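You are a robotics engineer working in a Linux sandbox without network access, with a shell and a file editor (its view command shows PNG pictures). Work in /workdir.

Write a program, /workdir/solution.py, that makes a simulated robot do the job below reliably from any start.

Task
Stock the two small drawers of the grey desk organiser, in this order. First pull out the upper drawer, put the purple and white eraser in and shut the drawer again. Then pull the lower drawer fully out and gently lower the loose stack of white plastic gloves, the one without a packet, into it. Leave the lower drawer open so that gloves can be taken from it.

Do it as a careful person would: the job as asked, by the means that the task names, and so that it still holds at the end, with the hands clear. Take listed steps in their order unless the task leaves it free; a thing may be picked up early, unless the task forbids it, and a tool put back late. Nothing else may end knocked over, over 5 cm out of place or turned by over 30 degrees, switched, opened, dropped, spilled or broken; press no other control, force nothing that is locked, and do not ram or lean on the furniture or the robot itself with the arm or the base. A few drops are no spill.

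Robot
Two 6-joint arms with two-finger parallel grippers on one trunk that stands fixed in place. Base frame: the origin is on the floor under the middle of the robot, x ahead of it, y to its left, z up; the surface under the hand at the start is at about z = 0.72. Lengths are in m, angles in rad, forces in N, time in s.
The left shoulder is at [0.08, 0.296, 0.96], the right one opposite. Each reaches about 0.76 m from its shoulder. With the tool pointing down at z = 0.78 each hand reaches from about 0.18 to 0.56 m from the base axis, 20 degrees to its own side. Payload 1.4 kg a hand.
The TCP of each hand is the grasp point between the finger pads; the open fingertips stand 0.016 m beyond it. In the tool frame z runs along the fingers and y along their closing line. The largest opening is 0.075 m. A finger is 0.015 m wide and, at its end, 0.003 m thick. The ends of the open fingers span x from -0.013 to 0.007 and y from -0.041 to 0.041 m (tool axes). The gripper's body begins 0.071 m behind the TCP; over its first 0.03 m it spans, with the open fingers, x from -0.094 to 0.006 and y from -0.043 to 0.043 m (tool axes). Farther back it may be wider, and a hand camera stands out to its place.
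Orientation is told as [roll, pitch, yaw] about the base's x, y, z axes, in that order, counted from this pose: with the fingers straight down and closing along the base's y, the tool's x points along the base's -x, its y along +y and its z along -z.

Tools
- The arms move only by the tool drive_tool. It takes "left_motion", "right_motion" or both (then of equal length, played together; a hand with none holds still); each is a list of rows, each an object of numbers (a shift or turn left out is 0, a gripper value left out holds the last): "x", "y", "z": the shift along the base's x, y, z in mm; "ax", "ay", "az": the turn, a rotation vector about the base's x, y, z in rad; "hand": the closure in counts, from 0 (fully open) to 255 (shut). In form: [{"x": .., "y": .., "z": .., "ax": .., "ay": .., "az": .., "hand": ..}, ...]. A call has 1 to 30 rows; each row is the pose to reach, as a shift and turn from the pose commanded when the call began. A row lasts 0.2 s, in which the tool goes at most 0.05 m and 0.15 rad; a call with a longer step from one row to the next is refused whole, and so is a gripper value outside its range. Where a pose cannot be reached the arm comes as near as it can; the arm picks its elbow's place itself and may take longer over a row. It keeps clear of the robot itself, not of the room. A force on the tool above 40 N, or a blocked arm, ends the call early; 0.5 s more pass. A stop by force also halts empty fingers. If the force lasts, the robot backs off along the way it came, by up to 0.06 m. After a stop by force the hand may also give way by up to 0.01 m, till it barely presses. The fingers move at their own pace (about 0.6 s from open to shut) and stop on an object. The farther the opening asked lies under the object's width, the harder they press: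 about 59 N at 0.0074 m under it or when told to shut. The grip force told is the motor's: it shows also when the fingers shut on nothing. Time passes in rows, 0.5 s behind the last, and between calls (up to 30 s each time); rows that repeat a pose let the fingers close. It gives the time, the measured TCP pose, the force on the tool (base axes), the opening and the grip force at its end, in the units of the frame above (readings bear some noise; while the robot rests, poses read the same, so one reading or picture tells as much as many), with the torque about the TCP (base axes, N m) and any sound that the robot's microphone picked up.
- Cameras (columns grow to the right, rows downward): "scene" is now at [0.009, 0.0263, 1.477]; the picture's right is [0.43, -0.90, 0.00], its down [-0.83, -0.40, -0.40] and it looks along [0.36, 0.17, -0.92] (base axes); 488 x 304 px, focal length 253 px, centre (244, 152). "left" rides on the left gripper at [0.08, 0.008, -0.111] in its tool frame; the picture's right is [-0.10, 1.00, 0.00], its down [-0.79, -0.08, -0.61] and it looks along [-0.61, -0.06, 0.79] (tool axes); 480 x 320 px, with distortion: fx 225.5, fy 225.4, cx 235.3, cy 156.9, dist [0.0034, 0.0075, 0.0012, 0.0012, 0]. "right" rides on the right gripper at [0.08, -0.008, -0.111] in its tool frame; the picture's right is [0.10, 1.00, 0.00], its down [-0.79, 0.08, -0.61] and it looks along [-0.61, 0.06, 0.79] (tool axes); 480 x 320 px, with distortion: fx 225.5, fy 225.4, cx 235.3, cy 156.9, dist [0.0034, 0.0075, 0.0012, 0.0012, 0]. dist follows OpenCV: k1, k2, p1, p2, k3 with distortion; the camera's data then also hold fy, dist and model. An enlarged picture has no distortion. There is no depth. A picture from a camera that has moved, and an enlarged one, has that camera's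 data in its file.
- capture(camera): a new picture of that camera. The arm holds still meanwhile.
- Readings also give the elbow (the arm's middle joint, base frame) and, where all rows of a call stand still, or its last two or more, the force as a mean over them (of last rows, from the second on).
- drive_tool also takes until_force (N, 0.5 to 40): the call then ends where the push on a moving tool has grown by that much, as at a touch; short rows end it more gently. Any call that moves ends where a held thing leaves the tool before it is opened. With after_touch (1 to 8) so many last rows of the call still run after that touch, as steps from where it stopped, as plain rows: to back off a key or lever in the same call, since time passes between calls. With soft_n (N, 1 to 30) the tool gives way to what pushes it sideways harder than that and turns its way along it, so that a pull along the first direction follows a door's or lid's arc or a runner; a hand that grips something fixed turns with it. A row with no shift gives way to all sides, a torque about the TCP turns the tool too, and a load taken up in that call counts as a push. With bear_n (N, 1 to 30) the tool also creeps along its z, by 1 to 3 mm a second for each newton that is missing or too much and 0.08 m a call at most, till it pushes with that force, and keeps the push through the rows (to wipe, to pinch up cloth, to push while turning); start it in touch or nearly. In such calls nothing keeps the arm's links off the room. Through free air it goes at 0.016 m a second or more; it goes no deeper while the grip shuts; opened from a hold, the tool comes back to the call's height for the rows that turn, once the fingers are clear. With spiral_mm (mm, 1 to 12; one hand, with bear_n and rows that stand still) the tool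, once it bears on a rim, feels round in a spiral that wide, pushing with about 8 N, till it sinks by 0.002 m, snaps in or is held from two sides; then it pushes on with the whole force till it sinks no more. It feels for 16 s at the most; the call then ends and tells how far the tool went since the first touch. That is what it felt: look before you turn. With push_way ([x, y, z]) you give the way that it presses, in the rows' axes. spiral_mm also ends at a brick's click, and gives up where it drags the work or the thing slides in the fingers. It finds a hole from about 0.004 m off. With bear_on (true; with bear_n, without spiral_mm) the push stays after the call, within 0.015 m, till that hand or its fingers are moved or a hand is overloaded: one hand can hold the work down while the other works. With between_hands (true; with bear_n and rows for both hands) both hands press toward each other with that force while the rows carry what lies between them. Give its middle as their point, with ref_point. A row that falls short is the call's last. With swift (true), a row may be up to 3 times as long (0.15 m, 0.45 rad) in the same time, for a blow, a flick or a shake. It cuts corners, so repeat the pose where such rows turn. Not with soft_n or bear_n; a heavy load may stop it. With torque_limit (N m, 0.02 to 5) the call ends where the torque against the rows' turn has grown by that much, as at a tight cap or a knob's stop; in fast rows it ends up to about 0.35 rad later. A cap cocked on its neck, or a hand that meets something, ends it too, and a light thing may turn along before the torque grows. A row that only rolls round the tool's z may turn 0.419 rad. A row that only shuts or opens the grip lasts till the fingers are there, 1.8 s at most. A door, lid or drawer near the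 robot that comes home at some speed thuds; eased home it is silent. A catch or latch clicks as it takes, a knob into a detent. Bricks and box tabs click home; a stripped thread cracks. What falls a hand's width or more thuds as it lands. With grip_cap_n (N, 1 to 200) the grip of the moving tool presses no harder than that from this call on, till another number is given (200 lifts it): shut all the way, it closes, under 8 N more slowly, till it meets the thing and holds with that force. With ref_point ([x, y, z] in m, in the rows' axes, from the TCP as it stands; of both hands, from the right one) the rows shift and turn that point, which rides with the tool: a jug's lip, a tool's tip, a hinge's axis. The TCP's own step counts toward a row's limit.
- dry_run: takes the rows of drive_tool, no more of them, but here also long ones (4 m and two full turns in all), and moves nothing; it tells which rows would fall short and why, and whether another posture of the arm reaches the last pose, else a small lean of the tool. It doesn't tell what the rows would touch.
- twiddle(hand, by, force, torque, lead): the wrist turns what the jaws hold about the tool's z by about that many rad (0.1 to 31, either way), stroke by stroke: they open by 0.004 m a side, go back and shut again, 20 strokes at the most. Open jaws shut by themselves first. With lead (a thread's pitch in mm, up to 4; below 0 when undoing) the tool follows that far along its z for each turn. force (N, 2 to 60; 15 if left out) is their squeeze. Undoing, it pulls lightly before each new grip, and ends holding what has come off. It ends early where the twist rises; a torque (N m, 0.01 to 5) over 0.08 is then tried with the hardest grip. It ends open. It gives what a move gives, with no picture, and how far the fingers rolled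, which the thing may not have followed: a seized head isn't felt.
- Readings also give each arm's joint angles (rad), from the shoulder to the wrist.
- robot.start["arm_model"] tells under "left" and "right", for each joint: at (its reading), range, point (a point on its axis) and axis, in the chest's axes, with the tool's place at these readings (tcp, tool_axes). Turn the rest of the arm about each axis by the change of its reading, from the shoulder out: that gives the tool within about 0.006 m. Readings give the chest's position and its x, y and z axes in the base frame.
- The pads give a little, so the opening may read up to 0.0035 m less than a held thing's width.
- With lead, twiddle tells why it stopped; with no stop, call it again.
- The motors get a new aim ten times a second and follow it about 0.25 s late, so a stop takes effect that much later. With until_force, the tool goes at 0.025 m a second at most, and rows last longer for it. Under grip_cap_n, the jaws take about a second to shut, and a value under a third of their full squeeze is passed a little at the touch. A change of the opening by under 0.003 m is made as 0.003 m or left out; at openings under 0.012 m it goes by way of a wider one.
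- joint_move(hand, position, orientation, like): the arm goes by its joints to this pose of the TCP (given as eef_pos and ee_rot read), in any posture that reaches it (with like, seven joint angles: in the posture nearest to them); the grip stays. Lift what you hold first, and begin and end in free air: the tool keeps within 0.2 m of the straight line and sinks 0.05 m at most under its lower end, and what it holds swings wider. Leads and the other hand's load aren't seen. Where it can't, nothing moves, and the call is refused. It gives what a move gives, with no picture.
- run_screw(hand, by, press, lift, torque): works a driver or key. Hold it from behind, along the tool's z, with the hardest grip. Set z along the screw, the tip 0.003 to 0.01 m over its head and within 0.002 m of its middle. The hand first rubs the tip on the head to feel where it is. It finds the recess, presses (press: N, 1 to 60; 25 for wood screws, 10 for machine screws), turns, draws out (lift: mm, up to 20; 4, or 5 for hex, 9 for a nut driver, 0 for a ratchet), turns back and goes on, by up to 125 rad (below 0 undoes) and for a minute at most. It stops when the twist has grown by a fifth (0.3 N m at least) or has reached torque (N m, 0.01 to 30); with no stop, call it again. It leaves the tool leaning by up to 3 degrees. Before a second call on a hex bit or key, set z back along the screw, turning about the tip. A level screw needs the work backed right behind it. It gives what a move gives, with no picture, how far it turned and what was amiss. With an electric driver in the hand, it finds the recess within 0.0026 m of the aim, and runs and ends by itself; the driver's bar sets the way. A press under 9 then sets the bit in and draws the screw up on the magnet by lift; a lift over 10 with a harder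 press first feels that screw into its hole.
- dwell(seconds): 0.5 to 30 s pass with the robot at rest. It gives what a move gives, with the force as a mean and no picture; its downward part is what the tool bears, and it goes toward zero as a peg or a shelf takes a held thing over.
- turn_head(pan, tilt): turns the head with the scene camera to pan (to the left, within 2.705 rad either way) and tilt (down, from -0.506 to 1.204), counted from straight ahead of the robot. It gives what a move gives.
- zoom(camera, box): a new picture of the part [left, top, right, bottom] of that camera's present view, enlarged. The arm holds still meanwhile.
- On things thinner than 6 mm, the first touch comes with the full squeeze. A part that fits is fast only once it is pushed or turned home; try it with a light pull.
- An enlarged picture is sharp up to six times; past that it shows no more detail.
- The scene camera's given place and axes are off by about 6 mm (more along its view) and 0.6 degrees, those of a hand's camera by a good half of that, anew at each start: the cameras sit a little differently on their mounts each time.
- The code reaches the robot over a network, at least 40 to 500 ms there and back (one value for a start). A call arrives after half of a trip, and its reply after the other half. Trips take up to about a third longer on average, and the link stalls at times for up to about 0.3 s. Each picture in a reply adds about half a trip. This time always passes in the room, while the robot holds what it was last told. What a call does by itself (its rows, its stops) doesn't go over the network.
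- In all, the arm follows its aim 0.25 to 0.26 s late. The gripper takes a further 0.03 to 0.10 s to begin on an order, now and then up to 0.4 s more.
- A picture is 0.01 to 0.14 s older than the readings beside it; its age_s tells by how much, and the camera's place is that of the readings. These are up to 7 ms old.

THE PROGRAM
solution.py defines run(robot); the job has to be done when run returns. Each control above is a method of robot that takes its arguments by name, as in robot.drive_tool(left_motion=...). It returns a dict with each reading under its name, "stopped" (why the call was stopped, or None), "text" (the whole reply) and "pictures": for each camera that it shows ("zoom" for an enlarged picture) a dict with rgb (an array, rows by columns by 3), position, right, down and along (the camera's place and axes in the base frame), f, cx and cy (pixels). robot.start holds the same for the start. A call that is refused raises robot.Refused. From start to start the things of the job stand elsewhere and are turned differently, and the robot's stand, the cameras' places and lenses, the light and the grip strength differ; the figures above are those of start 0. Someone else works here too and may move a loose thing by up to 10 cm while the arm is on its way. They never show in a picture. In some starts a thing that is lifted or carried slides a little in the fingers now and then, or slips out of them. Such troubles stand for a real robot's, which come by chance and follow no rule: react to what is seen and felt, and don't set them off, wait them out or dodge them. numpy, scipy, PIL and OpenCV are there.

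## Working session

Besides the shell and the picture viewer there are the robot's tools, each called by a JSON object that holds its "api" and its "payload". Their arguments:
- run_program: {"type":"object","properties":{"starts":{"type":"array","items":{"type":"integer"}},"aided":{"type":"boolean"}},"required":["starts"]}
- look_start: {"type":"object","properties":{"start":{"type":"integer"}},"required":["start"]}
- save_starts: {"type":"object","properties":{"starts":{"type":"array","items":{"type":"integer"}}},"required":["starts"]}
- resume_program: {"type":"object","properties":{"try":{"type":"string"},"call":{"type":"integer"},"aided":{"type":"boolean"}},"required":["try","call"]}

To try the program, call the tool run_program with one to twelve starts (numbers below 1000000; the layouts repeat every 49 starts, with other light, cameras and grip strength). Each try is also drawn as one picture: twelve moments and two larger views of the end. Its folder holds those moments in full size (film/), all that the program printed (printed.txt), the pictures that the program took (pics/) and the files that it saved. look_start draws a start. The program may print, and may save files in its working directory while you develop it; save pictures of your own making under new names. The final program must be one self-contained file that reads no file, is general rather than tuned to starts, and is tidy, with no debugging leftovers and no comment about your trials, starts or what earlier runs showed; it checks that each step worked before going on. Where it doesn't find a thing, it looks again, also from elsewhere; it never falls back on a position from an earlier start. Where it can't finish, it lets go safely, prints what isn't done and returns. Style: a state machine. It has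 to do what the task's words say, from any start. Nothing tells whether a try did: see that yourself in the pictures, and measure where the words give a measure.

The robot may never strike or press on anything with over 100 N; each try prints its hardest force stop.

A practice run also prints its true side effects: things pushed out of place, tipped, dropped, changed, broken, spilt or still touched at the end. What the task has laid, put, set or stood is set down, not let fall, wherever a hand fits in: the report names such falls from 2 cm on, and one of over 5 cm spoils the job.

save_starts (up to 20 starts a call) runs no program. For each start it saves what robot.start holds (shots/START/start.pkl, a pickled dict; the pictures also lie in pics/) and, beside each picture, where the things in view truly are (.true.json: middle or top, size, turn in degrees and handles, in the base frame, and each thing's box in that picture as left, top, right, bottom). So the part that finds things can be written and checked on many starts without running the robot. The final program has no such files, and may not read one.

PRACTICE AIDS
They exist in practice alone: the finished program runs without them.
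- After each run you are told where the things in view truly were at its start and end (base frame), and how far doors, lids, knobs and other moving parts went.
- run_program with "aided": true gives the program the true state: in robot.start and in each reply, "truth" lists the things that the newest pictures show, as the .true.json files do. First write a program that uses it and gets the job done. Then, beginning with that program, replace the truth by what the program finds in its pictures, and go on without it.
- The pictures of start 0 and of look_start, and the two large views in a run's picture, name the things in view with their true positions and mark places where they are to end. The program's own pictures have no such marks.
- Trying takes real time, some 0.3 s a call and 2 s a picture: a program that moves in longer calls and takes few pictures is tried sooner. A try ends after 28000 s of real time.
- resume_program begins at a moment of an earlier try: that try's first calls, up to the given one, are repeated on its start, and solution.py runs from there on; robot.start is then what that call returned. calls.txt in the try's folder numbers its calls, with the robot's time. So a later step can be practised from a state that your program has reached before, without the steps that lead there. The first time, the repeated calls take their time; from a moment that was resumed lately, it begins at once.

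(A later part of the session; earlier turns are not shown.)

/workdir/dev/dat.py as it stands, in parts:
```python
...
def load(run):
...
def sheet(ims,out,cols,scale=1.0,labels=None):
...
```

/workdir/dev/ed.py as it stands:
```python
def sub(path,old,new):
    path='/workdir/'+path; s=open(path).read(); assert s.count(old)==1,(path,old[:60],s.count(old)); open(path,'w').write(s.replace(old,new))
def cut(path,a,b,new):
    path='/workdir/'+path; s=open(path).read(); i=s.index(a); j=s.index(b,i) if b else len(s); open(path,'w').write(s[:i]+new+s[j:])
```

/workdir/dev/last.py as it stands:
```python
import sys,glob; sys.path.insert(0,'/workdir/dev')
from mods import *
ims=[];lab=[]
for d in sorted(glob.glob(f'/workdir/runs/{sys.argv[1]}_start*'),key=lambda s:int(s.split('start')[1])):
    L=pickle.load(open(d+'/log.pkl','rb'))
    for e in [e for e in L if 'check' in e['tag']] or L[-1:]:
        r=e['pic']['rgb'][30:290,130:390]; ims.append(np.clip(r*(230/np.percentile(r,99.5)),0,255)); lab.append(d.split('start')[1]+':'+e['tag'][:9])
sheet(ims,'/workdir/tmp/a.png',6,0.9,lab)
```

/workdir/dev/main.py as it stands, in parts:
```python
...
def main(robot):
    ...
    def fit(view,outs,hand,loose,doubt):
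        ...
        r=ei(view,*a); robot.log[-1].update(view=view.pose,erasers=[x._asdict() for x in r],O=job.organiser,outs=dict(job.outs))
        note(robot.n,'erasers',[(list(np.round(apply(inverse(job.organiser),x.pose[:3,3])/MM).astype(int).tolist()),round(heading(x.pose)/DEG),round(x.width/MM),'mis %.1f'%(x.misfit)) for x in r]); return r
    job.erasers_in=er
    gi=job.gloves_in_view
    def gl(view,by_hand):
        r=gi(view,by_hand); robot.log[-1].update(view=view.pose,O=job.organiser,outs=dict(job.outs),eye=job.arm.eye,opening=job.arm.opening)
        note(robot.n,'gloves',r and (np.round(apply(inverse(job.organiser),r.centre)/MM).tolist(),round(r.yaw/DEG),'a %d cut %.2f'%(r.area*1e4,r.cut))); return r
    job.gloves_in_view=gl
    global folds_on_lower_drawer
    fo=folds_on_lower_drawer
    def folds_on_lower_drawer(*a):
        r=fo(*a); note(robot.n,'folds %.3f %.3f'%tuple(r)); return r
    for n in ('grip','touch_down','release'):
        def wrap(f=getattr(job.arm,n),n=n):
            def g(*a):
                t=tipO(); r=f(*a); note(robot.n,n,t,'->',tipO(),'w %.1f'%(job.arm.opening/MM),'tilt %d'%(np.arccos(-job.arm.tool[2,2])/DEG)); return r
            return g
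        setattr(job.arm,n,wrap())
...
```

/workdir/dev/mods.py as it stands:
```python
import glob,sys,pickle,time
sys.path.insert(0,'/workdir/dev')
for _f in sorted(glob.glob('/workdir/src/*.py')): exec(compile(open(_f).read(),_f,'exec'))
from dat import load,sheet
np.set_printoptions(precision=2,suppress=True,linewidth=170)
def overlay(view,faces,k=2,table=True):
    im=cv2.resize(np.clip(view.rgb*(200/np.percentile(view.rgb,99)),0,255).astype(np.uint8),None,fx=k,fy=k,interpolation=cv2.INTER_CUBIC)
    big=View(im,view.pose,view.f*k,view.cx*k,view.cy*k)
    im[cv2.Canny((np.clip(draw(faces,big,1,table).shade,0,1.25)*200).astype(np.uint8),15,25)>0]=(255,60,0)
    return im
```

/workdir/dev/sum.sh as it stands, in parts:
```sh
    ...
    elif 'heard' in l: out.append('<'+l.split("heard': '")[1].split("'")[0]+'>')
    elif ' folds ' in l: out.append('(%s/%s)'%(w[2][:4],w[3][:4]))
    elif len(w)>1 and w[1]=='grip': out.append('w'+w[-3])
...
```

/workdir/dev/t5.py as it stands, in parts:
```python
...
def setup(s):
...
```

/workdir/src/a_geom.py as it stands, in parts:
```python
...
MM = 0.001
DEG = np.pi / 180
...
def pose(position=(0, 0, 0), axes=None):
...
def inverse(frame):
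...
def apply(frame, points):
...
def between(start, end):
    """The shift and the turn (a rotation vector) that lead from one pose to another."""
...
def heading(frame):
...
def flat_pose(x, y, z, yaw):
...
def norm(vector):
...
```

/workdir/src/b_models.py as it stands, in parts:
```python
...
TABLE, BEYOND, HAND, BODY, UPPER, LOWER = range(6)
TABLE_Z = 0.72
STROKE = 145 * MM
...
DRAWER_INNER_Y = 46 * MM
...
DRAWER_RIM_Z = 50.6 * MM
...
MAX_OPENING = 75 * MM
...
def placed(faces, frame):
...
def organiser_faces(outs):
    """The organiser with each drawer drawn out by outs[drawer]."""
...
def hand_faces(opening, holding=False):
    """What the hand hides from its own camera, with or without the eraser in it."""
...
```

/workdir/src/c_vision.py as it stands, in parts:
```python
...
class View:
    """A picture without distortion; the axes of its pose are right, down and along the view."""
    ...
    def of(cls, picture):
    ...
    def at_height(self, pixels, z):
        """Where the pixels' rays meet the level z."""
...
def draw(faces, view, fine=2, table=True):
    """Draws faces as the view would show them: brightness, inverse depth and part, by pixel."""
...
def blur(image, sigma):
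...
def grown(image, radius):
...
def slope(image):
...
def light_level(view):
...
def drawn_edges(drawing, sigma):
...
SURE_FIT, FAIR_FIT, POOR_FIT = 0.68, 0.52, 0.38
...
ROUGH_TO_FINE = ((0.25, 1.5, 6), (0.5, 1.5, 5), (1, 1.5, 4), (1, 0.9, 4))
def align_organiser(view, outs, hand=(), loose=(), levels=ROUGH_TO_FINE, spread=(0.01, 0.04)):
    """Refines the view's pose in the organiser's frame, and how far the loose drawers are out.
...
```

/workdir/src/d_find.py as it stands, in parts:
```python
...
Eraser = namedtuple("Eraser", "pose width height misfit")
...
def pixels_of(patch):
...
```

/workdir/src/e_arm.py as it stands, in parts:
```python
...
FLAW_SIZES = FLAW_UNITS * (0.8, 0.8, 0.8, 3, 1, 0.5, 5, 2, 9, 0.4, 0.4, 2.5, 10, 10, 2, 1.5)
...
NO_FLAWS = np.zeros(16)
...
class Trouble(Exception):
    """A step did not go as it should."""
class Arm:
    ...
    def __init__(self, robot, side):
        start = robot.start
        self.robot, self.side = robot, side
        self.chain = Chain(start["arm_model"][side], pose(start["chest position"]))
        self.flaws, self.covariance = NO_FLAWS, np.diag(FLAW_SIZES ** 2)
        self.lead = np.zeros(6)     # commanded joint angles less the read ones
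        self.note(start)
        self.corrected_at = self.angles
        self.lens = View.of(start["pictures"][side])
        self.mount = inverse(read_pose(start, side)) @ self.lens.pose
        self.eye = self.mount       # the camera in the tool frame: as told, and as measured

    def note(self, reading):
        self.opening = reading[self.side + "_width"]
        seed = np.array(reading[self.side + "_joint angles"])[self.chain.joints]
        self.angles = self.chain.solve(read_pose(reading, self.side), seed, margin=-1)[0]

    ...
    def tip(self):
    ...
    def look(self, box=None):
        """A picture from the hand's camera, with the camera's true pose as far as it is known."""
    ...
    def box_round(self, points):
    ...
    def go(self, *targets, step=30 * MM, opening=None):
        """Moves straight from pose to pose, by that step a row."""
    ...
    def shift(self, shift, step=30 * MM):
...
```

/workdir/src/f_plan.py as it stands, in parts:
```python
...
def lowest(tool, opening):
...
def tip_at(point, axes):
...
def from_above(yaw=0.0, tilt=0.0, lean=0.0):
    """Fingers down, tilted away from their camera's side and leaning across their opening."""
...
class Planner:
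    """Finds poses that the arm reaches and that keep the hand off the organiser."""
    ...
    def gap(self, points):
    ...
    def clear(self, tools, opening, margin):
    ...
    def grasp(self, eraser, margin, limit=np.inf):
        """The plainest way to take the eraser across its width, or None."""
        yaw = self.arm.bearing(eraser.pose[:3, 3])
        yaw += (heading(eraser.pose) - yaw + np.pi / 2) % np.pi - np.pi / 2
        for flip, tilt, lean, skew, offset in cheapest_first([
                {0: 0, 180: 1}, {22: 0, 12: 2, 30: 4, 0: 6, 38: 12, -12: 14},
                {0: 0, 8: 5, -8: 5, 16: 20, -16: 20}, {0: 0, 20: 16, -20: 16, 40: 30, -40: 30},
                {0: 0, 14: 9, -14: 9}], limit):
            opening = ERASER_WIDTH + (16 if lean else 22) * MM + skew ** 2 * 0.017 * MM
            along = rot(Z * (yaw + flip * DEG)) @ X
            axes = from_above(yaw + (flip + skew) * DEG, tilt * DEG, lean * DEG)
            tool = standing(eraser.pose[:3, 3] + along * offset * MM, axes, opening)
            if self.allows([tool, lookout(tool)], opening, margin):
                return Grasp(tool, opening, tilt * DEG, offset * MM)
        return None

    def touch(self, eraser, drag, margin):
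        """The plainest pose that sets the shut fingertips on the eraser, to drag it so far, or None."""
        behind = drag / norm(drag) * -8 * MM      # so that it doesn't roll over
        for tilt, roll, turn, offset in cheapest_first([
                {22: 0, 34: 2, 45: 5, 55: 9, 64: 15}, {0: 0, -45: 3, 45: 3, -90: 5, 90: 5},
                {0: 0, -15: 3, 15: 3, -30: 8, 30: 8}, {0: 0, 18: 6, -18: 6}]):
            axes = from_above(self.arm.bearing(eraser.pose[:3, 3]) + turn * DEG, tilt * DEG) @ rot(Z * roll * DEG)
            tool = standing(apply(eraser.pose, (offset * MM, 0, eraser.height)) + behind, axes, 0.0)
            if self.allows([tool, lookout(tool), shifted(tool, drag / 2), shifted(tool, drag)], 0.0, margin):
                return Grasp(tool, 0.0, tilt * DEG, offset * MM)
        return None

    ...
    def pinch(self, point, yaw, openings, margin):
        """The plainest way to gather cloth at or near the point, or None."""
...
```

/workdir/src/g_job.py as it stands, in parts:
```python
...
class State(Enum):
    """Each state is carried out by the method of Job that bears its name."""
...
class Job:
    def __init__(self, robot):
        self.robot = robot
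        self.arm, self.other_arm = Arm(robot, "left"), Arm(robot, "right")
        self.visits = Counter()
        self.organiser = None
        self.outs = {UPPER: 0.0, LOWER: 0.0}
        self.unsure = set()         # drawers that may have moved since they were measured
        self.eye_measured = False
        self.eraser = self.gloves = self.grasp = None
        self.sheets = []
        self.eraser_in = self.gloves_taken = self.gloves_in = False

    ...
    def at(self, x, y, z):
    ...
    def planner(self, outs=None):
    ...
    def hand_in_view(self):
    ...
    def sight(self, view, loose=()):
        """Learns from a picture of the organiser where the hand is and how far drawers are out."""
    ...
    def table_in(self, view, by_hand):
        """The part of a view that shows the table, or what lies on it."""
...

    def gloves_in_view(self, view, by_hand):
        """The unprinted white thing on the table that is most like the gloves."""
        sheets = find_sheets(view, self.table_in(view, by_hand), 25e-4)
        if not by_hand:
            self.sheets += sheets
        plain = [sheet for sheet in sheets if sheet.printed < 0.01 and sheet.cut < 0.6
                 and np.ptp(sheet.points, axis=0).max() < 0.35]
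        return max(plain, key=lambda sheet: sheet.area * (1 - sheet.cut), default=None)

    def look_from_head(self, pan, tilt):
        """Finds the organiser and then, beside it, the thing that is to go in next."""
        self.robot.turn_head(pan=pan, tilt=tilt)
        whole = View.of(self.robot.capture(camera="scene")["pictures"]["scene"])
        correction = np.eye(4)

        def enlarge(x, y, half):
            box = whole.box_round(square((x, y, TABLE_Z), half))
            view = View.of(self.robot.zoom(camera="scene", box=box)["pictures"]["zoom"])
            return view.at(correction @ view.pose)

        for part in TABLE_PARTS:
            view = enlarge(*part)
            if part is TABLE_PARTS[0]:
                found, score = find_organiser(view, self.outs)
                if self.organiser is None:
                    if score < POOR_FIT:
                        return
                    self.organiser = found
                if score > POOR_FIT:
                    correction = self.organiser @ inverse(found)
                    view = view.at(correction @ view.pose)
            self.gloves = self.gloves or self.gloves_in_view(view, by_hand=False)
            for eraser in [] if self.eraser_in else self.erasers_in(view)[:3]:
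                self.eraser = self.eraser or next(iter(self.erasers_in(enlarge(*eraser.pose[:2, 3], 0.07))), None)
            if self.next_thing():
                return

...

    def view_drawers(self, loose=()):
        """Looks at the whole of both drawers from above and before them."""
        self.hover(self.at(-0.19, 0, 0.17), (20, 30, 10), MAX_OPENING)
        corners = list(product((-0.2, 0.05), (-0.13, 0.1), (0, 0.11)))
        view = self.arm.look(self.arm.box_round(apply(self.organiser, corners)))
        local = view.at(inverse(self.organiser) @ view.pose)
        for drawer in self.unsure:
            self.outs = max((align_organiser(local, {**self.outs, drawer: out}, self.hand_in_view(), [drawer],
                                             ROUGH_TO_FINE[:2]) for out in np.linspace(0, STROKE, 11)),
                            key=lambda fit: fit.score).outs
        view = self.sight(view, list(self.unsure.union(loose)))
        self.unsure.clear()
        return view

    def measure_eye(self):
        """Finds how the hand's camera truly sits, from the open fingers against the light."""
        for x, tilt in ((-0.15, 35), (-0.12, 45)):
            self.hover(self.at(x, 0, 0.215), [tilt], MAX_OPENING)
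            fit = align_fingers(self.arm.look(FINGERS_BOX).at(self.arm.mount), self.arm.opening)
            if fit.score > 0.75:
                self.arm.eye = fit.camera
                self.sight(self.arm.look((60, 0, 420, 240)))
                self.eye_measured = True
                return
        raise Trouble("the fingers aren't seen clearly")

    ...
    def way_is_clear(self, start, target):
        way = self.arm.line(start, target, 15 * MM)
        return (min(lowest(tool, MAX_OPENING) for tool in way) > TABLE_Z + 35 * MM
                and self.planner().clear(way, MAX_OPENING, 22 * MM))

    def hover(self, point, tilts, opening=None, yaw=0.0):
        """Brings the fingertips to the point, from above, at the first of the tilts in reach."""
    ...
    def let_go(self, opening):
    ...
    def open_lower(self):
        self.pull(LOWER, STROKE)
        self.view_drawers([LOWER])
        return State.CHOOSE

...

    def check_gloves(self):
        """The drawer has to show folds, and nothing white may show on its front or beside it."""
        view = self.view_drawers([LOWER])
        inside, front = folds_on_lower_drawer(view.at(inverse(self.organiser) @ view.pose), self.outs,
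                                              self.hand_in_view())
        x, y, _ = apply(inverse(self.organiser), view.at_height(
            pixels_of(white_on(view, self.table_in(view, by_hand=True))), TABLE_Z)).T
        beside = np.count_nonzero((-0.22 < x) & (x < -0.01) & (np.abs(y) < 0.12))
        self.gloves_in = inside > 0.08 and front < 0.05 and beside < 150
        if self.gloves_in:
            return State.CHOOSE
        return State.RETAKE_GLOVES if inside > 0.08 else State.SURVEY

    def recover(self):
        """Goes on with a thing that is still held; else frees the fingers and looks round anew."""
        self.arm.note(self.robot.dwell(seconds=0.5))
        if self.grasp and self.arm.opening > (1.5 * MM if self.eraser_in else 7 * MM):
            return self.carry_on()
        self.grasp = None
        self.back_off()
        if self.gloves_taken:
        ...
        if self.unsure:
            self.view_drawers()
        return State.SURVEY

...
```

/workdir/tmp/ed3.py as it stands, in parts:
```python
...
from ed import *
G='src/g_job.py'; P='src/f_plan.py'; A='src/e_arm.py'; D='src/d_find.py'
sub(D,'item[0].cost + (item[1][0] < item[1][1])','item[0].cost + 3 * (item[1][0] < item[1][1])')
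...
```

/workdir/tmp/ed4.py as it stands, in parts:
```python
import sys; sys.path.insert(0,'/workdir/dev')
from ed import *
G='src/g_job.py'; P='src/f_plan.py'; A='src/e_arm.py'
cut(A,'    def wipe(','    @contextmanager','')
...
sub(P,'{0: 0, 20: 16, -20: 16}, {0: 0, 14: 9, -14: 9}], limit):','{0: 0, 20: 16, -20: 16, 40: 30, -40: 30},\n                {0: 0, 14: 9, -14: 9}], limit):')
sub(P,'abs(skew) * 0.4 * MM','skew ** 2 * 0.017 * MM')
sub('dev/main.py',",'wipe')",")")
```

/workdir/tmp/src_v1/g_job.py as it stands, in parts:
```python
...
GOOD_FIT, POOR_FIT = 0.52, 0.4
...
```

```bash
cd /workdir; cat > tmp/ed5.py <<'EOF'
import sys; sys.path.insert(0,'/workdir/dev')
from ed import *
P='src/f_plan.py'
sub(P,'{0: 0, 8: 5, -8: 5, 16: 20, -16: 20}, {0: 0, 20: 16, -20: 16, 40: 30, -40: 30},\n                {0: 0, 14: 9, -14: 9}], limit):','{0: 0, 8: 5, -8: 5}, {0: 0, 20: 17, -20: 17}, {0: 0, 14: 9, -14: 9}], limit):')
sub(P,'skew ** 2 * 0.017 * MM','abs(skew) * 0.4 * MM')
sub(P,'{22: 0, 34: 2, 45: 5, 55: 9, 64: 15}, {0: 0, -45: 3, 45: 3, -90: 5, 90: 5},','{22: 0, 34: 2, 8: 3, 45: 5, -8: 8, 55: 9, 64: 15, -24: 15}, {0: 0, -45: 3, 45: 3, -90: 5, 90: 5},')
EOF
python3 tmp/ed5.py; cat > dev/t6.py <<'EOF'
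from t5 import *
from multiprocessing import Pool
def one(k):
    rng=np.random.default_rng(k); s=k%49
    a,O,T=setup(s); e=T.get('eraser')
    if not e: return []
    out=[]
    while True:
        r=rng.uniform(.04,.1); t=rng.uniform(0,7); d=np.array([r*np.cos(t),r*np.sin(t),0])
        E=Eraser(flat_pose(*(np.array(e['centre'])+d)[:2],0.72,e['yaw']*DEG+rng.normal()*.3),.0215,.012,0)
        P0=Planner(a,O,{UPPER:0,LOWER:0})
        if P0.gap(apply(E.pose,list(product((-.031,0,.031),(-.011,.011),(.01,)))))>.008 and E.pose[0,3]>.19: break
    t0=time.time()
    if Planner(a,O,{UPPER:.145,LOWER:0}).grasp(E,.014,16): k='easy'
    elif P0.grasp(E,.008): k='move'
    else:
        drag=apply(O,(-.2,.17,0))-E.pose[:3,3]; drag*=min(1,.12/norm(drag))
        g=P0.touch(E,drag,.01) or P0.touch(E,drag,.003)
        k='drag' if g else 'NONE'
    out.append((k,s,E.pose[:2,3].round(3),(apply(inverse(O),E.pose[:3,3])[:2]/MM).round(),round(heading(E.pose)/DEG),round(time.time()-t0,1)))
    G=np.array(T['loose stack of plastic gloves']['centre'])+d
    if G[0]<O[0,3]-.07:
        t0=time.time(); p=Planner(a,O,{UPPER:0,LOWER:.145}).pinch(G*(1,1,0)+(0,0,.724),0.07,(0.075,.055),0.008)
        out.append(('g%d'%round(p.offset/MM/15) if p else 'gNONE',s,G[:2].round(3),(apply(inverse(O),G)[:2]/MM).round(),0,round(time.time()-t0,1)))
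    return out
R_=sum(Pool(2).map(one,range(392)),[])
print(Counter(r[0] for r in R_),max(r[-1] for r in R_))
for r in R_:
    if 'NONE' in r[0]: print(*r)
EOF
cd dev; time python3 t6.py | head -30
```

```text
Counter({'g0': 359, 'easy': 311, 'move': 65, 'drag': 7, 'g1': 3, 'NONE': 1}) 6.8
NONE 9 [0.73 0.24] [123. 101.] -98 6.8
real	1m4.008s
user	1m33.004s
sys	0m18.815s
```

```bash
cd /workdir; cat > tmp/ed6.py <<'EOF'
import sys; sys.path.insert(0,'/workdir/dev')
from ed import *
G='src/g_job.py'; A='src/e_arm.py'
cut(G,'    def gloves_in_view','    def look_from_head','''    def gloves_in_view(self, view, by_hand):
        """The white thing on the table that is most like the gloves; the packet bears print."""
        sheets = find_sheets(view, self.table_in(view, by_hand), 25e-4)
        if not by_hand:
            self.sheets += sheets
            self.packets += [sheet.centre for sheet in sheets if sheet.printed > 0.03 and sheet.area > 100e-4]
        plain = [sheet for sheet in sheets if sheet.printed < 0.01 and sheet.cut < 0.6
                 and np.ptp(sheet.points, axis=0).max() < 0.35
                 and all(norm(sheet.centre - packet) > 0.13 for packet in self.packets)]
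        return max(plain, key=lambda sheet: sheet.area * (1 - sheet.cut), default=None)

''')
sub(G,'        self.sheets = []\n','        self.sheets, self.packets = [], []\n')
sub(G,'''                if self.organiser is None:
                    if score < POOR_FIT:
                        return
                    self.organiser = found
                if score > POOR_FIT:
''','''                if score < POOR_FIT and self.organiser is None:
                    return
                if self.organiser is None or (score > FAIR_FIT and norm(between(self.organiser, found)[:3]) > 35 * MM):
                    self.organiser = found
                    self.arm.forget_flaws()
                if score > POOR_FIT:
''')
sub(A,'''        self.flaws, self.covariance = NO_FLAWS, np.diag(FLAW_SIZES ** 2)
''','''        self.forget_flaws()
''')
sub(A,'''    def note(self, reading):''','''    def forget_flaws(self):
        self.flaws, self.covariance = NO_FLAWS, np.diag(FLAW_SIZES ** 2)

    def note(self, reading):''')
sub(G,'''        return (min(lowest(tool, MAX_OPENING) for tool in way) > TABLE_Z + 35 * MM
                and self.planner().clear(way, MAX_OPENING, 22 * MM))''','''        return (min(lowest(tool, MAX_OPENING) for tool in way) > TABLE_Z + 35 * MM
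                and self.planner().clear(way, MAX_OPENING, (50 if self.grasp else 22) * MM))''')
cut(G,'    def view_drawers','    def measure_eye','''    def view_drawers(self):
        """Looks at the whole of both drawers from above and before them, and measures them."""
        self.hover(self.at(-0.19, 0, 0.17), (20, 30, 10), MAX_OPENING)
        corners = list(product((-0.2, 0.05), (-0.13, 0.1), (0, 0.11)))
        view = self.arm.look(self.arm.box_round(apply(self.organiser, corners)))
        local = view.at(inverse(self.organiser) @ view.pose)
        for drawer in self.unsure:
            self.outs = max((align_organiser(local, {**self.outs, drawer: out}, self.hand_in_view(), [drawer],
                                             ROUGH_TO_FINE[:2]) for out in np.linspace(0, STROKE, 11)),
                            key=lambda fit: fit.score).outs
        view = self.sight(view, [UPPER, LOWER])
        self.unsure.clear()
        return view

''')
s=open('/workdir/'+G).read().replace('self.view_drawers([LOWER])','self.view_drawers()'); open('/workdir/'+G,'w').write(s)
sub('dev/main.py',"""    global folds_on_lower_drawer
""","""    global folds_on_lower_drawer, find_sheets
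    fs=find_sheets
    def find_sheets(*a):
        r=fs(*a); note(robot.n,'  sheets',[((apply(inverse(job.organiser),x.centre)[:2]/MM).round().astype(int).tolist(),'a%d c%.2f p%.3f'%(x.area*1e4,x.cut,x.printed)) for x in r]); return r
""")
EOF
python3 tmp/ed6.py; cat > dev/tw2.py <<'EOF'
def tweak(job,robot,note):
    import os
    k=int(os.getcwd().split('start')[-1])%6
    job.eraser_in=True
    sg=job.stow_gloves; first=[1]
    def stow():
        if not first: return sg()
        first.clear(); note('== forced',k)
        a=job.arm; a.shift((TABLE_Z+.2-a.tip[2])*Z,15*MM)
        x,y,z=[(-120,-150,200),(-70,-55,200),(-140,0,200),(-65,30,30),(-120,0,30),(-65,-80,70)][k]
        ax=from_above(heading(job.organiser),22*DEG)
        a.go(tip_at(job.at(x*MM,y*MM,.2),ax),step=15*MM); a.go(tip_at(job.at(x*MM,y*MM,z*MM),ax),step=8*MM)
        job.let_go(30*MM); a.shift(Z*max(0,(130-z)*MM),10*MM)
        raise Trouble('forced')
    job.stow_gloves=stow
EOF
dev/build.sh dev/rec.py dev/tw2.py dev/main.py
```

```text
1696 solution.py
```

{"api": "run_program", "payload": {"starts": [30,31,32,33,34,35], "aided": true}}

```text
start 30: the program ran to its end; ended at 245 s after 100 calls; force stops 0; side effects: none; picture: runs/021_start30/film.png
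truly, at the start (base frame, m): upper organiser drawer middle [0.695, 0.138, 0.789], slid to 0.0 (shut 0.0, open 0.145); eraser middle [0.512, 0.282, 0.726], turned -9.0 degrees; lower organiser drawer middle [0.695, 0.138, 0.739], slid to 0.0 (shut 0.0, open 0.145); loose stack of plastic gloves middle [0.453, -0.071, 0.723], its own corners [[0.386, -0.128, 0.722], [0.518, -0.131, 0.723], [0.509, 0.009, 0.723], [0.378, -0.011, 0.722]], 100% lying open
truly, at the end (base frame, m): upper organiser drawer middle [0.705, 0.139, 0.789], slid to 0.0 (shut 0.0, open 0.145); eraser middle [0.512, 0.282, 0.726], turned -9.0 degrees; lower organiser drawer middle [0.56, 0.148, 0.739], slid to 0.1449 (shut 0.0, open 0.145); loose stack of plastic gloves middle [0.55, 0.148, 0.74], its own corners [[0.483, 0.111, 0.731], [0.6, 0.101, 0.732], [0.572, 0.191, 0.771], [0.488, 0.196, 0.731]], 79% lying open; lower drawer top [0.561, 0.147, 0.728], turned -93.0 degrees; packet of large gloves middle [0.561, 0.542, 0.723], its own corners [[0.448, 0.449, 0.721], [0.563, 0.455, 0.72], [0.563, 0.63, 0.72], [0.449, 0.634, 0.726]], 75% lying open
truly, parts that move: upper organiser drawer slides from 0 (shut) to 145 (open) mm: 0 at the start, 0 to 0.1 on the way, 0 at the end; lower organiser drawer slides from 0 (shut) to 145 (open) mm: 0 at the start, 0 to 145 on the way, 144.9 at the end
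Trouble while lowering the gloves in: forced.
Done: the eraser is in the shut upper drawer and the gloves are in the open lower one.

start 31: the program ran to its end; ended at 196 s after 80 calls; force stops 0; side effects: none; picture: runs/021_start31/film.png
truly, at the start (base frame, m): upper organiser drawer middle [0.745, 0.238, 0.789], slid to 0.0 (shut 0.0, open 0.145); eraser middle [0.402, 0.445, 0.726], turned -69.0 degrees; lower organiser drawer middle [0.745, 0.238, 0.739], slid to 0.0 (shut 0.0, open 0.145); loose stack of plastic gloves middle [0.503, 0.029, 0.723], its own corners [[0.436, -0.028, 0.722], [0.569, -0.03, 0.723], [0.559, 0.109, 0.723], [0.428, 0.089, 0.722]], 100% lying open; lower drawer top [0.746, 0.238, 0.728], turned -90.0 degrees; pen middle [0.688, -0.365, 0.725], turned -84.0 degrees; pen middle [0.718, -0.36, 0.725], turned -94.0 degrees; marker pen middle [0.753, -0.37, 0.729], turned -87.0 degrees; glue stick middle [0.8, -0.322, 0.768], turned -70.0 degrees
truly, at the end (base frame, m): upper organiser drawer middle [0.745, 0.239, 0.789], slid to 0.0 (shut 0.0, open 0.145); eraser middle [0.402, 0.445, 0.726], turned -69.0 degrees; lower organiser drawer middle [0.6, 0.241, 0.739], slid to 0.145 (shut 0.0, open 0.145); loose stack of plastic gloves middle [0.609, 0.244, 0.745], its own corners [[0.542, 0.263, 0.731], [0.642, 0.239, 0.731], [0.61, 0.286, 0.772], [0.522, 0.252, 0.741]], 68% lying open; lower drawer top [0.601, 0.241, 0.728], turned -91.0 degrees
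truly, parts that move: upper organiser drawer slides from 0 (shut) to 145 (open) mm: 0 at the start, 0 to 0.2 on the way, 0 at the end; lower organiser drawer slides from 0 (shut) to 145 (open) mm: 0 at the start, 0 to 145 on the way, 145 at the end
Trouble while lowering the gloves in: forced.
Done: the eraser is in the shut upper drawer and the gloves are in the open lower one.

start 32: the program ran to its end; ended at 165 s after 69 calls; force stops 0; side effects: none; picture: runs/021_start32/film.png
truly, at the start (base frame, m): upper organiser drawer middle [0.745, 0.188, 0.789], slid to 0.0 (shut 0.0, open 0.145); eraser middle [0.376, 0.251, 0.726], turned 28.0 degrees; lower organiser drawer middle [0.745, 0.188, 0.739], slid to 0.0 (shut 0.0, open 0.145); loose stack of plastic gloves middle [0.503, -0.021, 0.723], its own corners [[0.436, -0.078, 0.722], [0.569, -0.08, 0.723], [0.559, 0.059, 0.723], [0.428, 0.039, 0.722]], 100% lying open; pen middle [0.688, -0.415, 0.725], turned -84.0 degrees; pen middle [0.718, -0.41, 0.725], turned -94.0 degrees; marker pen middle [0.753, -0.42, 0.729], turned -87.0 degrees; glue stick middle [0.8, -0.372, 0.768], turned -70.0 degrees
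truly, at the end (base frame, m): upper organiser drawer middle [0.743, 0.193, 0.789], slid to 0.0 (shut 0.0, open 0.145); eraser middle [0.376, 0.251, 0.726], turned 28.0 degrees; upper drawer top [0.744, 0.193, 0.778], turned -92.0 degrees; lower organiser drawer middle [0.598, 0.2, 0.739], slid to 0.145 (shut 0.0, open 0.145); loose stack of plastic gloves middle [0.576, 0.212, 0.748], its own corners [[0.533, 0.187, 0.731], [0.59, 0.203, 0.735], [0.606, 0.239, 0.735], [0.567, 0.216, 0.732]], 59% lying open; lower drawer top [0.599, 0.2, 0.728], turned -92.0 degrees
truly, parts that move: upper organiser drawer slides from 0 (shut) to 145 (open) mm: 0 at the start, 0 to 0 on the way, 0 at the end; lower organiser drawer slides from 0 (shut) to 145 (open) mm: 0 at the start, 0 to 145 on the way, 145 at the end
Trouble while lowering the gloves in: forced.
Done: the eraser is in the shut upper drawer and the gloves are in the open lower one.

start 33: the program ran to its end; ended at 177 s after 70 calls; force stops 0; side effects: none; picture: runs/021_start33/film.png
truly, at the start (base frame, m): upper organiser drawer middle [0.745, 0.238, 0.789], slid to 0.0 (shut 0.0, open 0.145); eraser middle [0.309, 0.338, 0.726], turned 59.0 degrees; upper drawer top [0.746, 0.238, 0.778], turned -90.0 degrees; lower organiser drawer middle [0.745, 0.238, 0.739], slid to 0.0 (shut 0.0, open 0.145); loose stack of plastic gloves middle [0.503, 0.029, 0.723], its own corners [[0.436, -0.028, 0.722], [0.569, -0.03, 0.723], [0.559, 0.109, 0.723], [0.428, 0.089, 0.722]], 100% lying open; pen middle [0.688, -0.365, 0.725], turned -84.0 degrees; pen middle [0.718, -0.36, 0.725], turned -94.0 degrees; marker pen middle [0.753, -0.37, 0.729], turned -87.0 degrees; glue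 stick middle [0.8, -0.322, 0.768], turned -70.0 degrees
truly, at the end (base frame, m): upper organiser drawer middle [0.743, 0.244, 0.789], slid to 0.0 (shut 0.0, open 0.145); eraser middle [0.309, 0.338, 0.726], turned 59.0 degrees; lower organiser drawer middle [0.598, 0.252, 0.739], slid to 0.145 (shut 0.0, open 0.145); loose stack of plastic gloves middle [0.589, 0.268, 0.748], its own corners [[0.536, 0.286, 0.731], [0.636, 0.227, 0.731], [0.612, 0.333, 0.775], [0.517, 0.297, 0.732]], 75% lying open; lower drawer top [0.599, 0.252, 0.728], turned -93.0 degrees
truly, parts that move: upper organiser drawer slides from 0 (shut) to 145 (open) mm: 0 at the start, 0 to 0.2 on the way, 0 at the end; lower organiser drawer slides from 0 (shut) to 145 (open) mm: 0 at the start, 0 to 145 on the way, 145 at the end
Trouble while lowering the gloves in: forced.
Done: the eraser is in the shut upper drawer and the gloves are in the open lower one.

start 34: the program ran to its end; ended at 243 s after 79 calls; force stops 0; side effects: none; picture: runs/021_start34/film.png
truly, at the start (base frame, m): upper organiser drawer middle [0.645, 0.188, 0.789], slid to 0.0 (shut 0.0, open 0.145); eraser middle [0.227, 0.461, 0.726], turned -35.0 degrees; lower organiser drawer middle [0.645, 0.188, 0.739], slid to 0.0 (shut 0.0, open 0.145); loose stack of plastic gloves middle [0.403, -0.021, 0.723], its own corners [[0.336, -0.078, 0.722], [0.469, -0.08, 0.723], [0.459, 0.059, 0.723], [0.328, 0.039, 0.722]], 100% lying open; pen middle [0.588, -0.415, 0.725], turned -84.0 degrees; pen middle [0.618, -0.41, 0.725], turned -94.0 degrees; marker pen middle [0.653, -0.42, 0.729], turned -87.0 degrees; glue stick middle [0.7, -0.372, 0.768], turned -70.0 degrees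; antiseptic tube middle [0.75, -0.455, 0.776], turned -120.0 degrees; lid middle [0.81, -0.445, 0.81], turned -130.0 degrees
truly, at the end (base frame, m): upper organiser drawer middle [0.646, 0.189, 0.789], slid to 0.0 (shut 0.0, open 0.145); eraser middle [0.227, 0.461, 0.726], turned -35.0 degrees; lower organiser drawer middle [0.501, 0.191, 0.739], slid to 0.1447 (shut 0.0, open 0.145); loose stack of plastic gloves middle [0.498, 0.188, 0.741], its own corners [[0.483, 0.147, 0.732], [0.507, 0.146, 0.735], [0.507, 0.234, 0.757], [0.481, 0.235, 0.751]], 77% lying open; lower drawer top [0.502, 0.191, 0.728], turned -91.0 degrees; packet of large gloves middle [0.511, 0.592, 0.723], its own corners [[0.397, 0.5, 0.721], [0.513, 0.505, 0.72], [0.513, 0.68, 0.72], [0.399, 0.684, 0.726]], 75% lying open
truly, parts that move: upper organiser drawer slides from 0 (shut) to 145 (open) mm: 0 at the start, 0 to 0 on the way, 0 at the end; lower organiser drawer slides from 0 (shut) to 145 (open) mm: 0 at the start, 0 to 145 on the way, 144.7 at the end
Trouble while lowering the gloves in: forced.
Done: the eraser is in the shut upper drawer and the gloves are in the open lower one.

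start 35: the program ran to its end; ended at 344 s after 138 calls; force stops 0; side effects: none; picture: runs/021_start35/film.png
truly, at the start (base frame, m): upper organiser drawer middle [0.695, 0.138, 0.789], slid to 0.0 (shut 0.0, open 0.145); eraser middle [0.407, 0.255, 0.726], turned -21.0 degrees; lower organiser drawer middle [0.695, 0.138, 0.739], slid to 0.0 (shut 0.0, open 0.145); loose stack of plastic gloves middle [0.453, -0.071, 0.723], its own corners [[0.386, -0.128, 0.722], [0.518, -0.131, 0.723], [0.509, 0.009, 0.723], [0.378, -0.011, 0.722]], 100% lying open
truly, at the end (base frame, m): upper organiser drawer middle [0.697, 0.141, 0.789], slid to 0.0 (shut 0.0, open 0.145); eraser middle [0.407, 0.255, 0.726], turned -21.0 degrees; lower organiser drawer middle [0.552, 0.146, 0.739], slid to 0.1449 (shut 0.0, open 0.145); loose stack of plastic gloves middle [0.566, 0.143, 0.744], its own corners [[0.511, 0.155, 0.731], [0.561, 0.101, 0.747], [0.638, 0.183, 0.748], [0.515, 0.188, 0.731]], 69% lying open; lower drawer top [0.553, 0.146, 0.728], turned -92.0 degrees
truly, parts that move: upper organiser drawer slides from 0 (shut) to 145 (open) mm: 0 at the start, 0 to 0.2 on the way, 0 at the end; lower organiser drawer slides from 0 (shut) to 145 (open) mm: 0 at the start, 0 to 145 on the way, 144.9 at the end
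Trouble while lowering the gloves in: forced.
Not done: the upper drawer is not shut; the gloves are not wholly in the lower drawer.
```

```bash
cd /workdir; dev/sum.sh 021; python3 dev/last.py 021 && echo ok
```

```text
30  S OL w4.0 SU FG w9.2 forced R CG (0.01/0.00) S SU FG w7.6 SG CG (0.39/0.00) SU fit>=0.60
31  S OL w4.3 FG w11.7 forced R CG (0.04/0.00) S FG w8.2 SG CG (0.22/0.00) SU fit>=0.56
32  S OL w4.0 SU FG w7.6 forced R CG (0.34/0.02) RG w4.0 SG CG (0.44/0.00) fit>=0.47
33  S OL w4.0 SU FG w11.4 forced R CG (0.28/0.00) SU fit>=0.51
34  S OL w4.2 SU FG w12.2 forced R CG (0.28/0.09) RG w4.8 SG CG (0.38/0.01) SU fit>=0.47
35  S OL w3.8 SU FG w11.4 forced R CG (0.00/0.00) S SU FG w11.4 SG CG (0.33/0.00) RG w10.3 SG CG (0.33/0.00) RG w8.7 SG CG (0.40/0.00) RG w6.8 SG CG (0.40/0.00) RG w6.8 SG CG (0.38/0.00) fit>=0.56
ok
```

View /workdir/tmp/a.png

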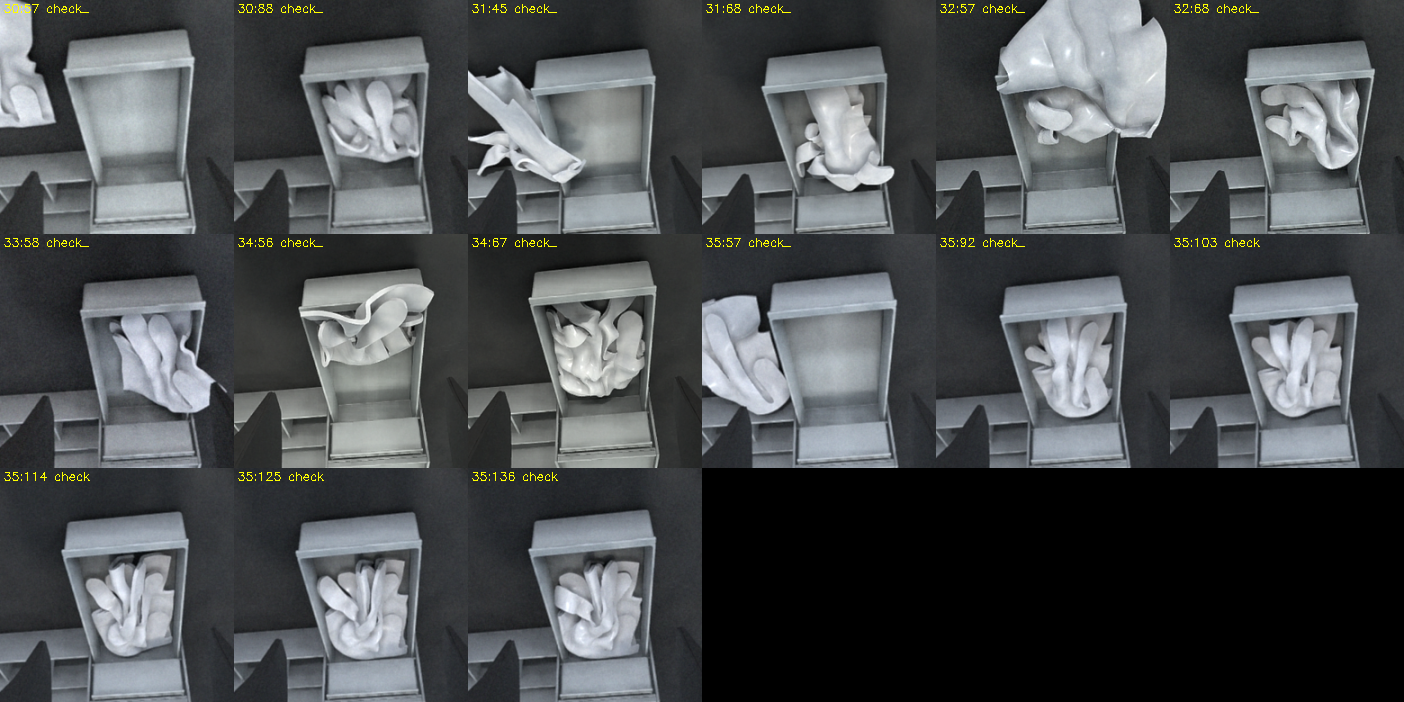

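```bash
cd /workdir; for s in 30 31 32 33 34 35; do echo -n "$s: "; grep -E "fit .* tip \[-1[89].* 1[67]" runs/021_start$s/trace.txt | sed -E 's/.*outs (\[[^]]*\]).*/\1/' | tr '\n' ' '; echo; done; grep -h sheets runs/021_start3*/trace.txt | grep -oE "a[0-9]+ c[0-9.]+ p[0-9.]+" | sort | uniq | tr '\n' ';' | cut -c1-1200
```

```text
30: [  2.8 146. ] [  3.8 145.9] [  4.3 146. ] 
31: [  1.8 145.1] [  1.5 145.1] [  2.5 145.4] 
32: [  2.3 144.9] [ -1.1 140.3] [  1.1 143.4] 
33: [  3.6 146. ] [  2.6 145.5] 
34: [  2.6 145.2] [  6.  147.1] [  3.4 145.1] 
35: [  3.4 145.7] [  2.7 145.2] [  3.4 145.3] [  2.1 144. ] [  1.8 143.7] [  2.2 144. ] [  2.3 143.9] 
a117 c0.17 p0.000;a117 c0.18 p0.000;a145 c0.00 p0.000;a150 c0.00 p0.000;a177 c0.01 p0.000;a178 c0.00 p0.000;a182 c0.00 p0.000;a183 c0.76 p0.000;a184 c0.00 p0.000;a185 c0.00 p0.000;a189 c0.00 p0.000;a203 c0.76 p0.000;a25 c0.00 p0.000;a27 c0.00 p0.000;a297 c0.00 p0.118;a297 c0.00 p0.123;a310 c0.00 p0.099;a310 c0.00 p0.121;a314 c0.00 p0.100;a320 c0.00 p0.110;a320 c0.00 p0.114;a328 c0.00 p0.105;a56 c0.52 p0.000;a62 c0.81 p0.000;a80 c0.26 p0.000;a82 c0.30 p0.000;a82 c0.80 p0.000;a84 c0.25 p0.000;a84 c0.26 p0.000;
```

```bash
cd /workdir; cat > tmp/ed7.py <<'EOF'
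import sys; sys.path.insert(0,'/workdir/dev')
from ed import *
G='src/g_job.py'; D='src/d_find.py'
cut(D,'def folds_on_lower_drawer',None,'''def folds_at_lower_drawer(view, outs, hand):
    """Edges that the organiser doesn't have: their share of the drawer's inside and of a band round it."""
    drawing = draw(organiser_faces(outs) + placed(hand, view.pose), view)
    plain = ~grown((drawn_edges(drawing, 1.2) ** 2).sum(2) > 0.1, 2) & ~grown(drawing.part == HAND, 8)
    steepness = np.linalg.norm(slope(blur(light_level(view), 1.5)), axis=2)[plain]
    x, y, _ = view.at_height(pixels_of(plain), DRAWER_RIM_Z).T
    beyond = np.maximum(np.abs(y) - DRAWER_INNER_Y, -outs[LOWER] - x)
    inside = (beyond < 0) & (drawing.part[plain] == LOWER)
    band = (2 * MM < beyond) & (beyond < 45 * MM) & (x < 0)
    return [np.sum(steepness[part] > least) / max(part.sum(), 500) for part, least in ((inside, 0.04), (band, 0.06))]

''')
cut(G,'    def check_gloves','    def recover','''    def check_gloves(self):
        """The gloves' folds have to show in the drawer, and nowhere round it."""
        view = self.view_drawers()
        inside, round_it = folds_at_lower_drawer(view.at(inverse(self.organiser) @ view.pose), self.outs,
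                                                 self.hand_in_view())
        if inside < 0.08:
            return State.SURVEY
        self.gloves_in = round_it < 0.01
        return State.CHOOSE if self.gloves_in else State.RETAKE_GLOVES

''')
sub(G,'''        view = self.sight(view, [UPPER, LOWER])
''','''        upper = self.outs[UPPER]
        view = self.sight(view, [UPPER, LOWER])
        if UPPER not in self.unsure and abs(self.outs[UPPER] - upper) < 10 * MM:
            self.outs[UPPER] = upper    # it was measured better from the front
''')
s=open('/workdir/dev/main.py').read().replace('folds_on_lower','folds_at_lower'); open('/workdir/dev/main.py','w').write(s)
sub('dev/sum.sh',"w[3][:4]","w[3][:5]")
EOF
python3 tmp/ed7.py; cat > dev/g5.py <<'EOF'
from mods import *
ims=[];lab=[];o=[]
for d in sorted(sum((glob.glob(f'/workdir/runs/{r}_start*') for r in sys.argv[1:]),[])):
    for e in pickle.load(open(d+'/log.pkl','rb')):
        if 'check' in e['tag'] and 'fit' in e:
            v=View.of(e['pic']).at(e['fit']['camera']); r=folds_at_lower_drawer(v,e['fit']['outs'],placed(hand_faces(0.075),inverse(e['eye'])))
            o.append('%s:%s %.2f %.4f'%(d.split('start')[1],e['tag'].split()[0],*r))
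print(' | '.join(o))
EOF
cd dev; python3 g5.py 017 018; python3 g5.py 021
```

```text
0:89 0.31 0.0005 | 1:102 0.29 0.0011 | 12:87 0.22 0.0007 | 13:105 0.25 0.0002 | 16:106 0.35 0.0000 | 17:92 0.33 0.0001 | 19:86 0.29 0.0000 | 20:89 0.25 0.0002 | 21:89 0.28 0.0000 | 26:118 0.29 0.0013 | 4:102 0.34 0.0001 | 7:95 0.26 0.0017 | 10:88 0.32 0.0000 | 18:90 0.28 0.0000 | 2:89 0.25 0.0000 | 22:88 0.30 0.0000 | 25:102 0.34 0.0001 | 27:88 0.33 0.0005 | 29:90 0.20 0.0000 | 3:87 0.33 0.0001 | 44:106 0.32 0.0005 | 5:89 0.31 0.0000 | 6:98 0.28 0.0000
30:57 0.02 0.0373 | 30:88 0.40 0.0000 | 31:45 0.05 0.0621 | 31:68 0.23 0.0051 | 32:57 0.33 0.0585 | 32:68 0.43 0.0004 | 33:58 0.28 0.0047 | 34:56 0.27 0.0103 | 34:67 0.39 0.0010 | 35:57 0.01 0.0513 | 35:92 0.33 0.0000 | 35:103 0.33 0.0000 | 35:114 0.40 0.0001 | 35:125 0.40 0.0001 | 35:136 0.38 0.0000
```

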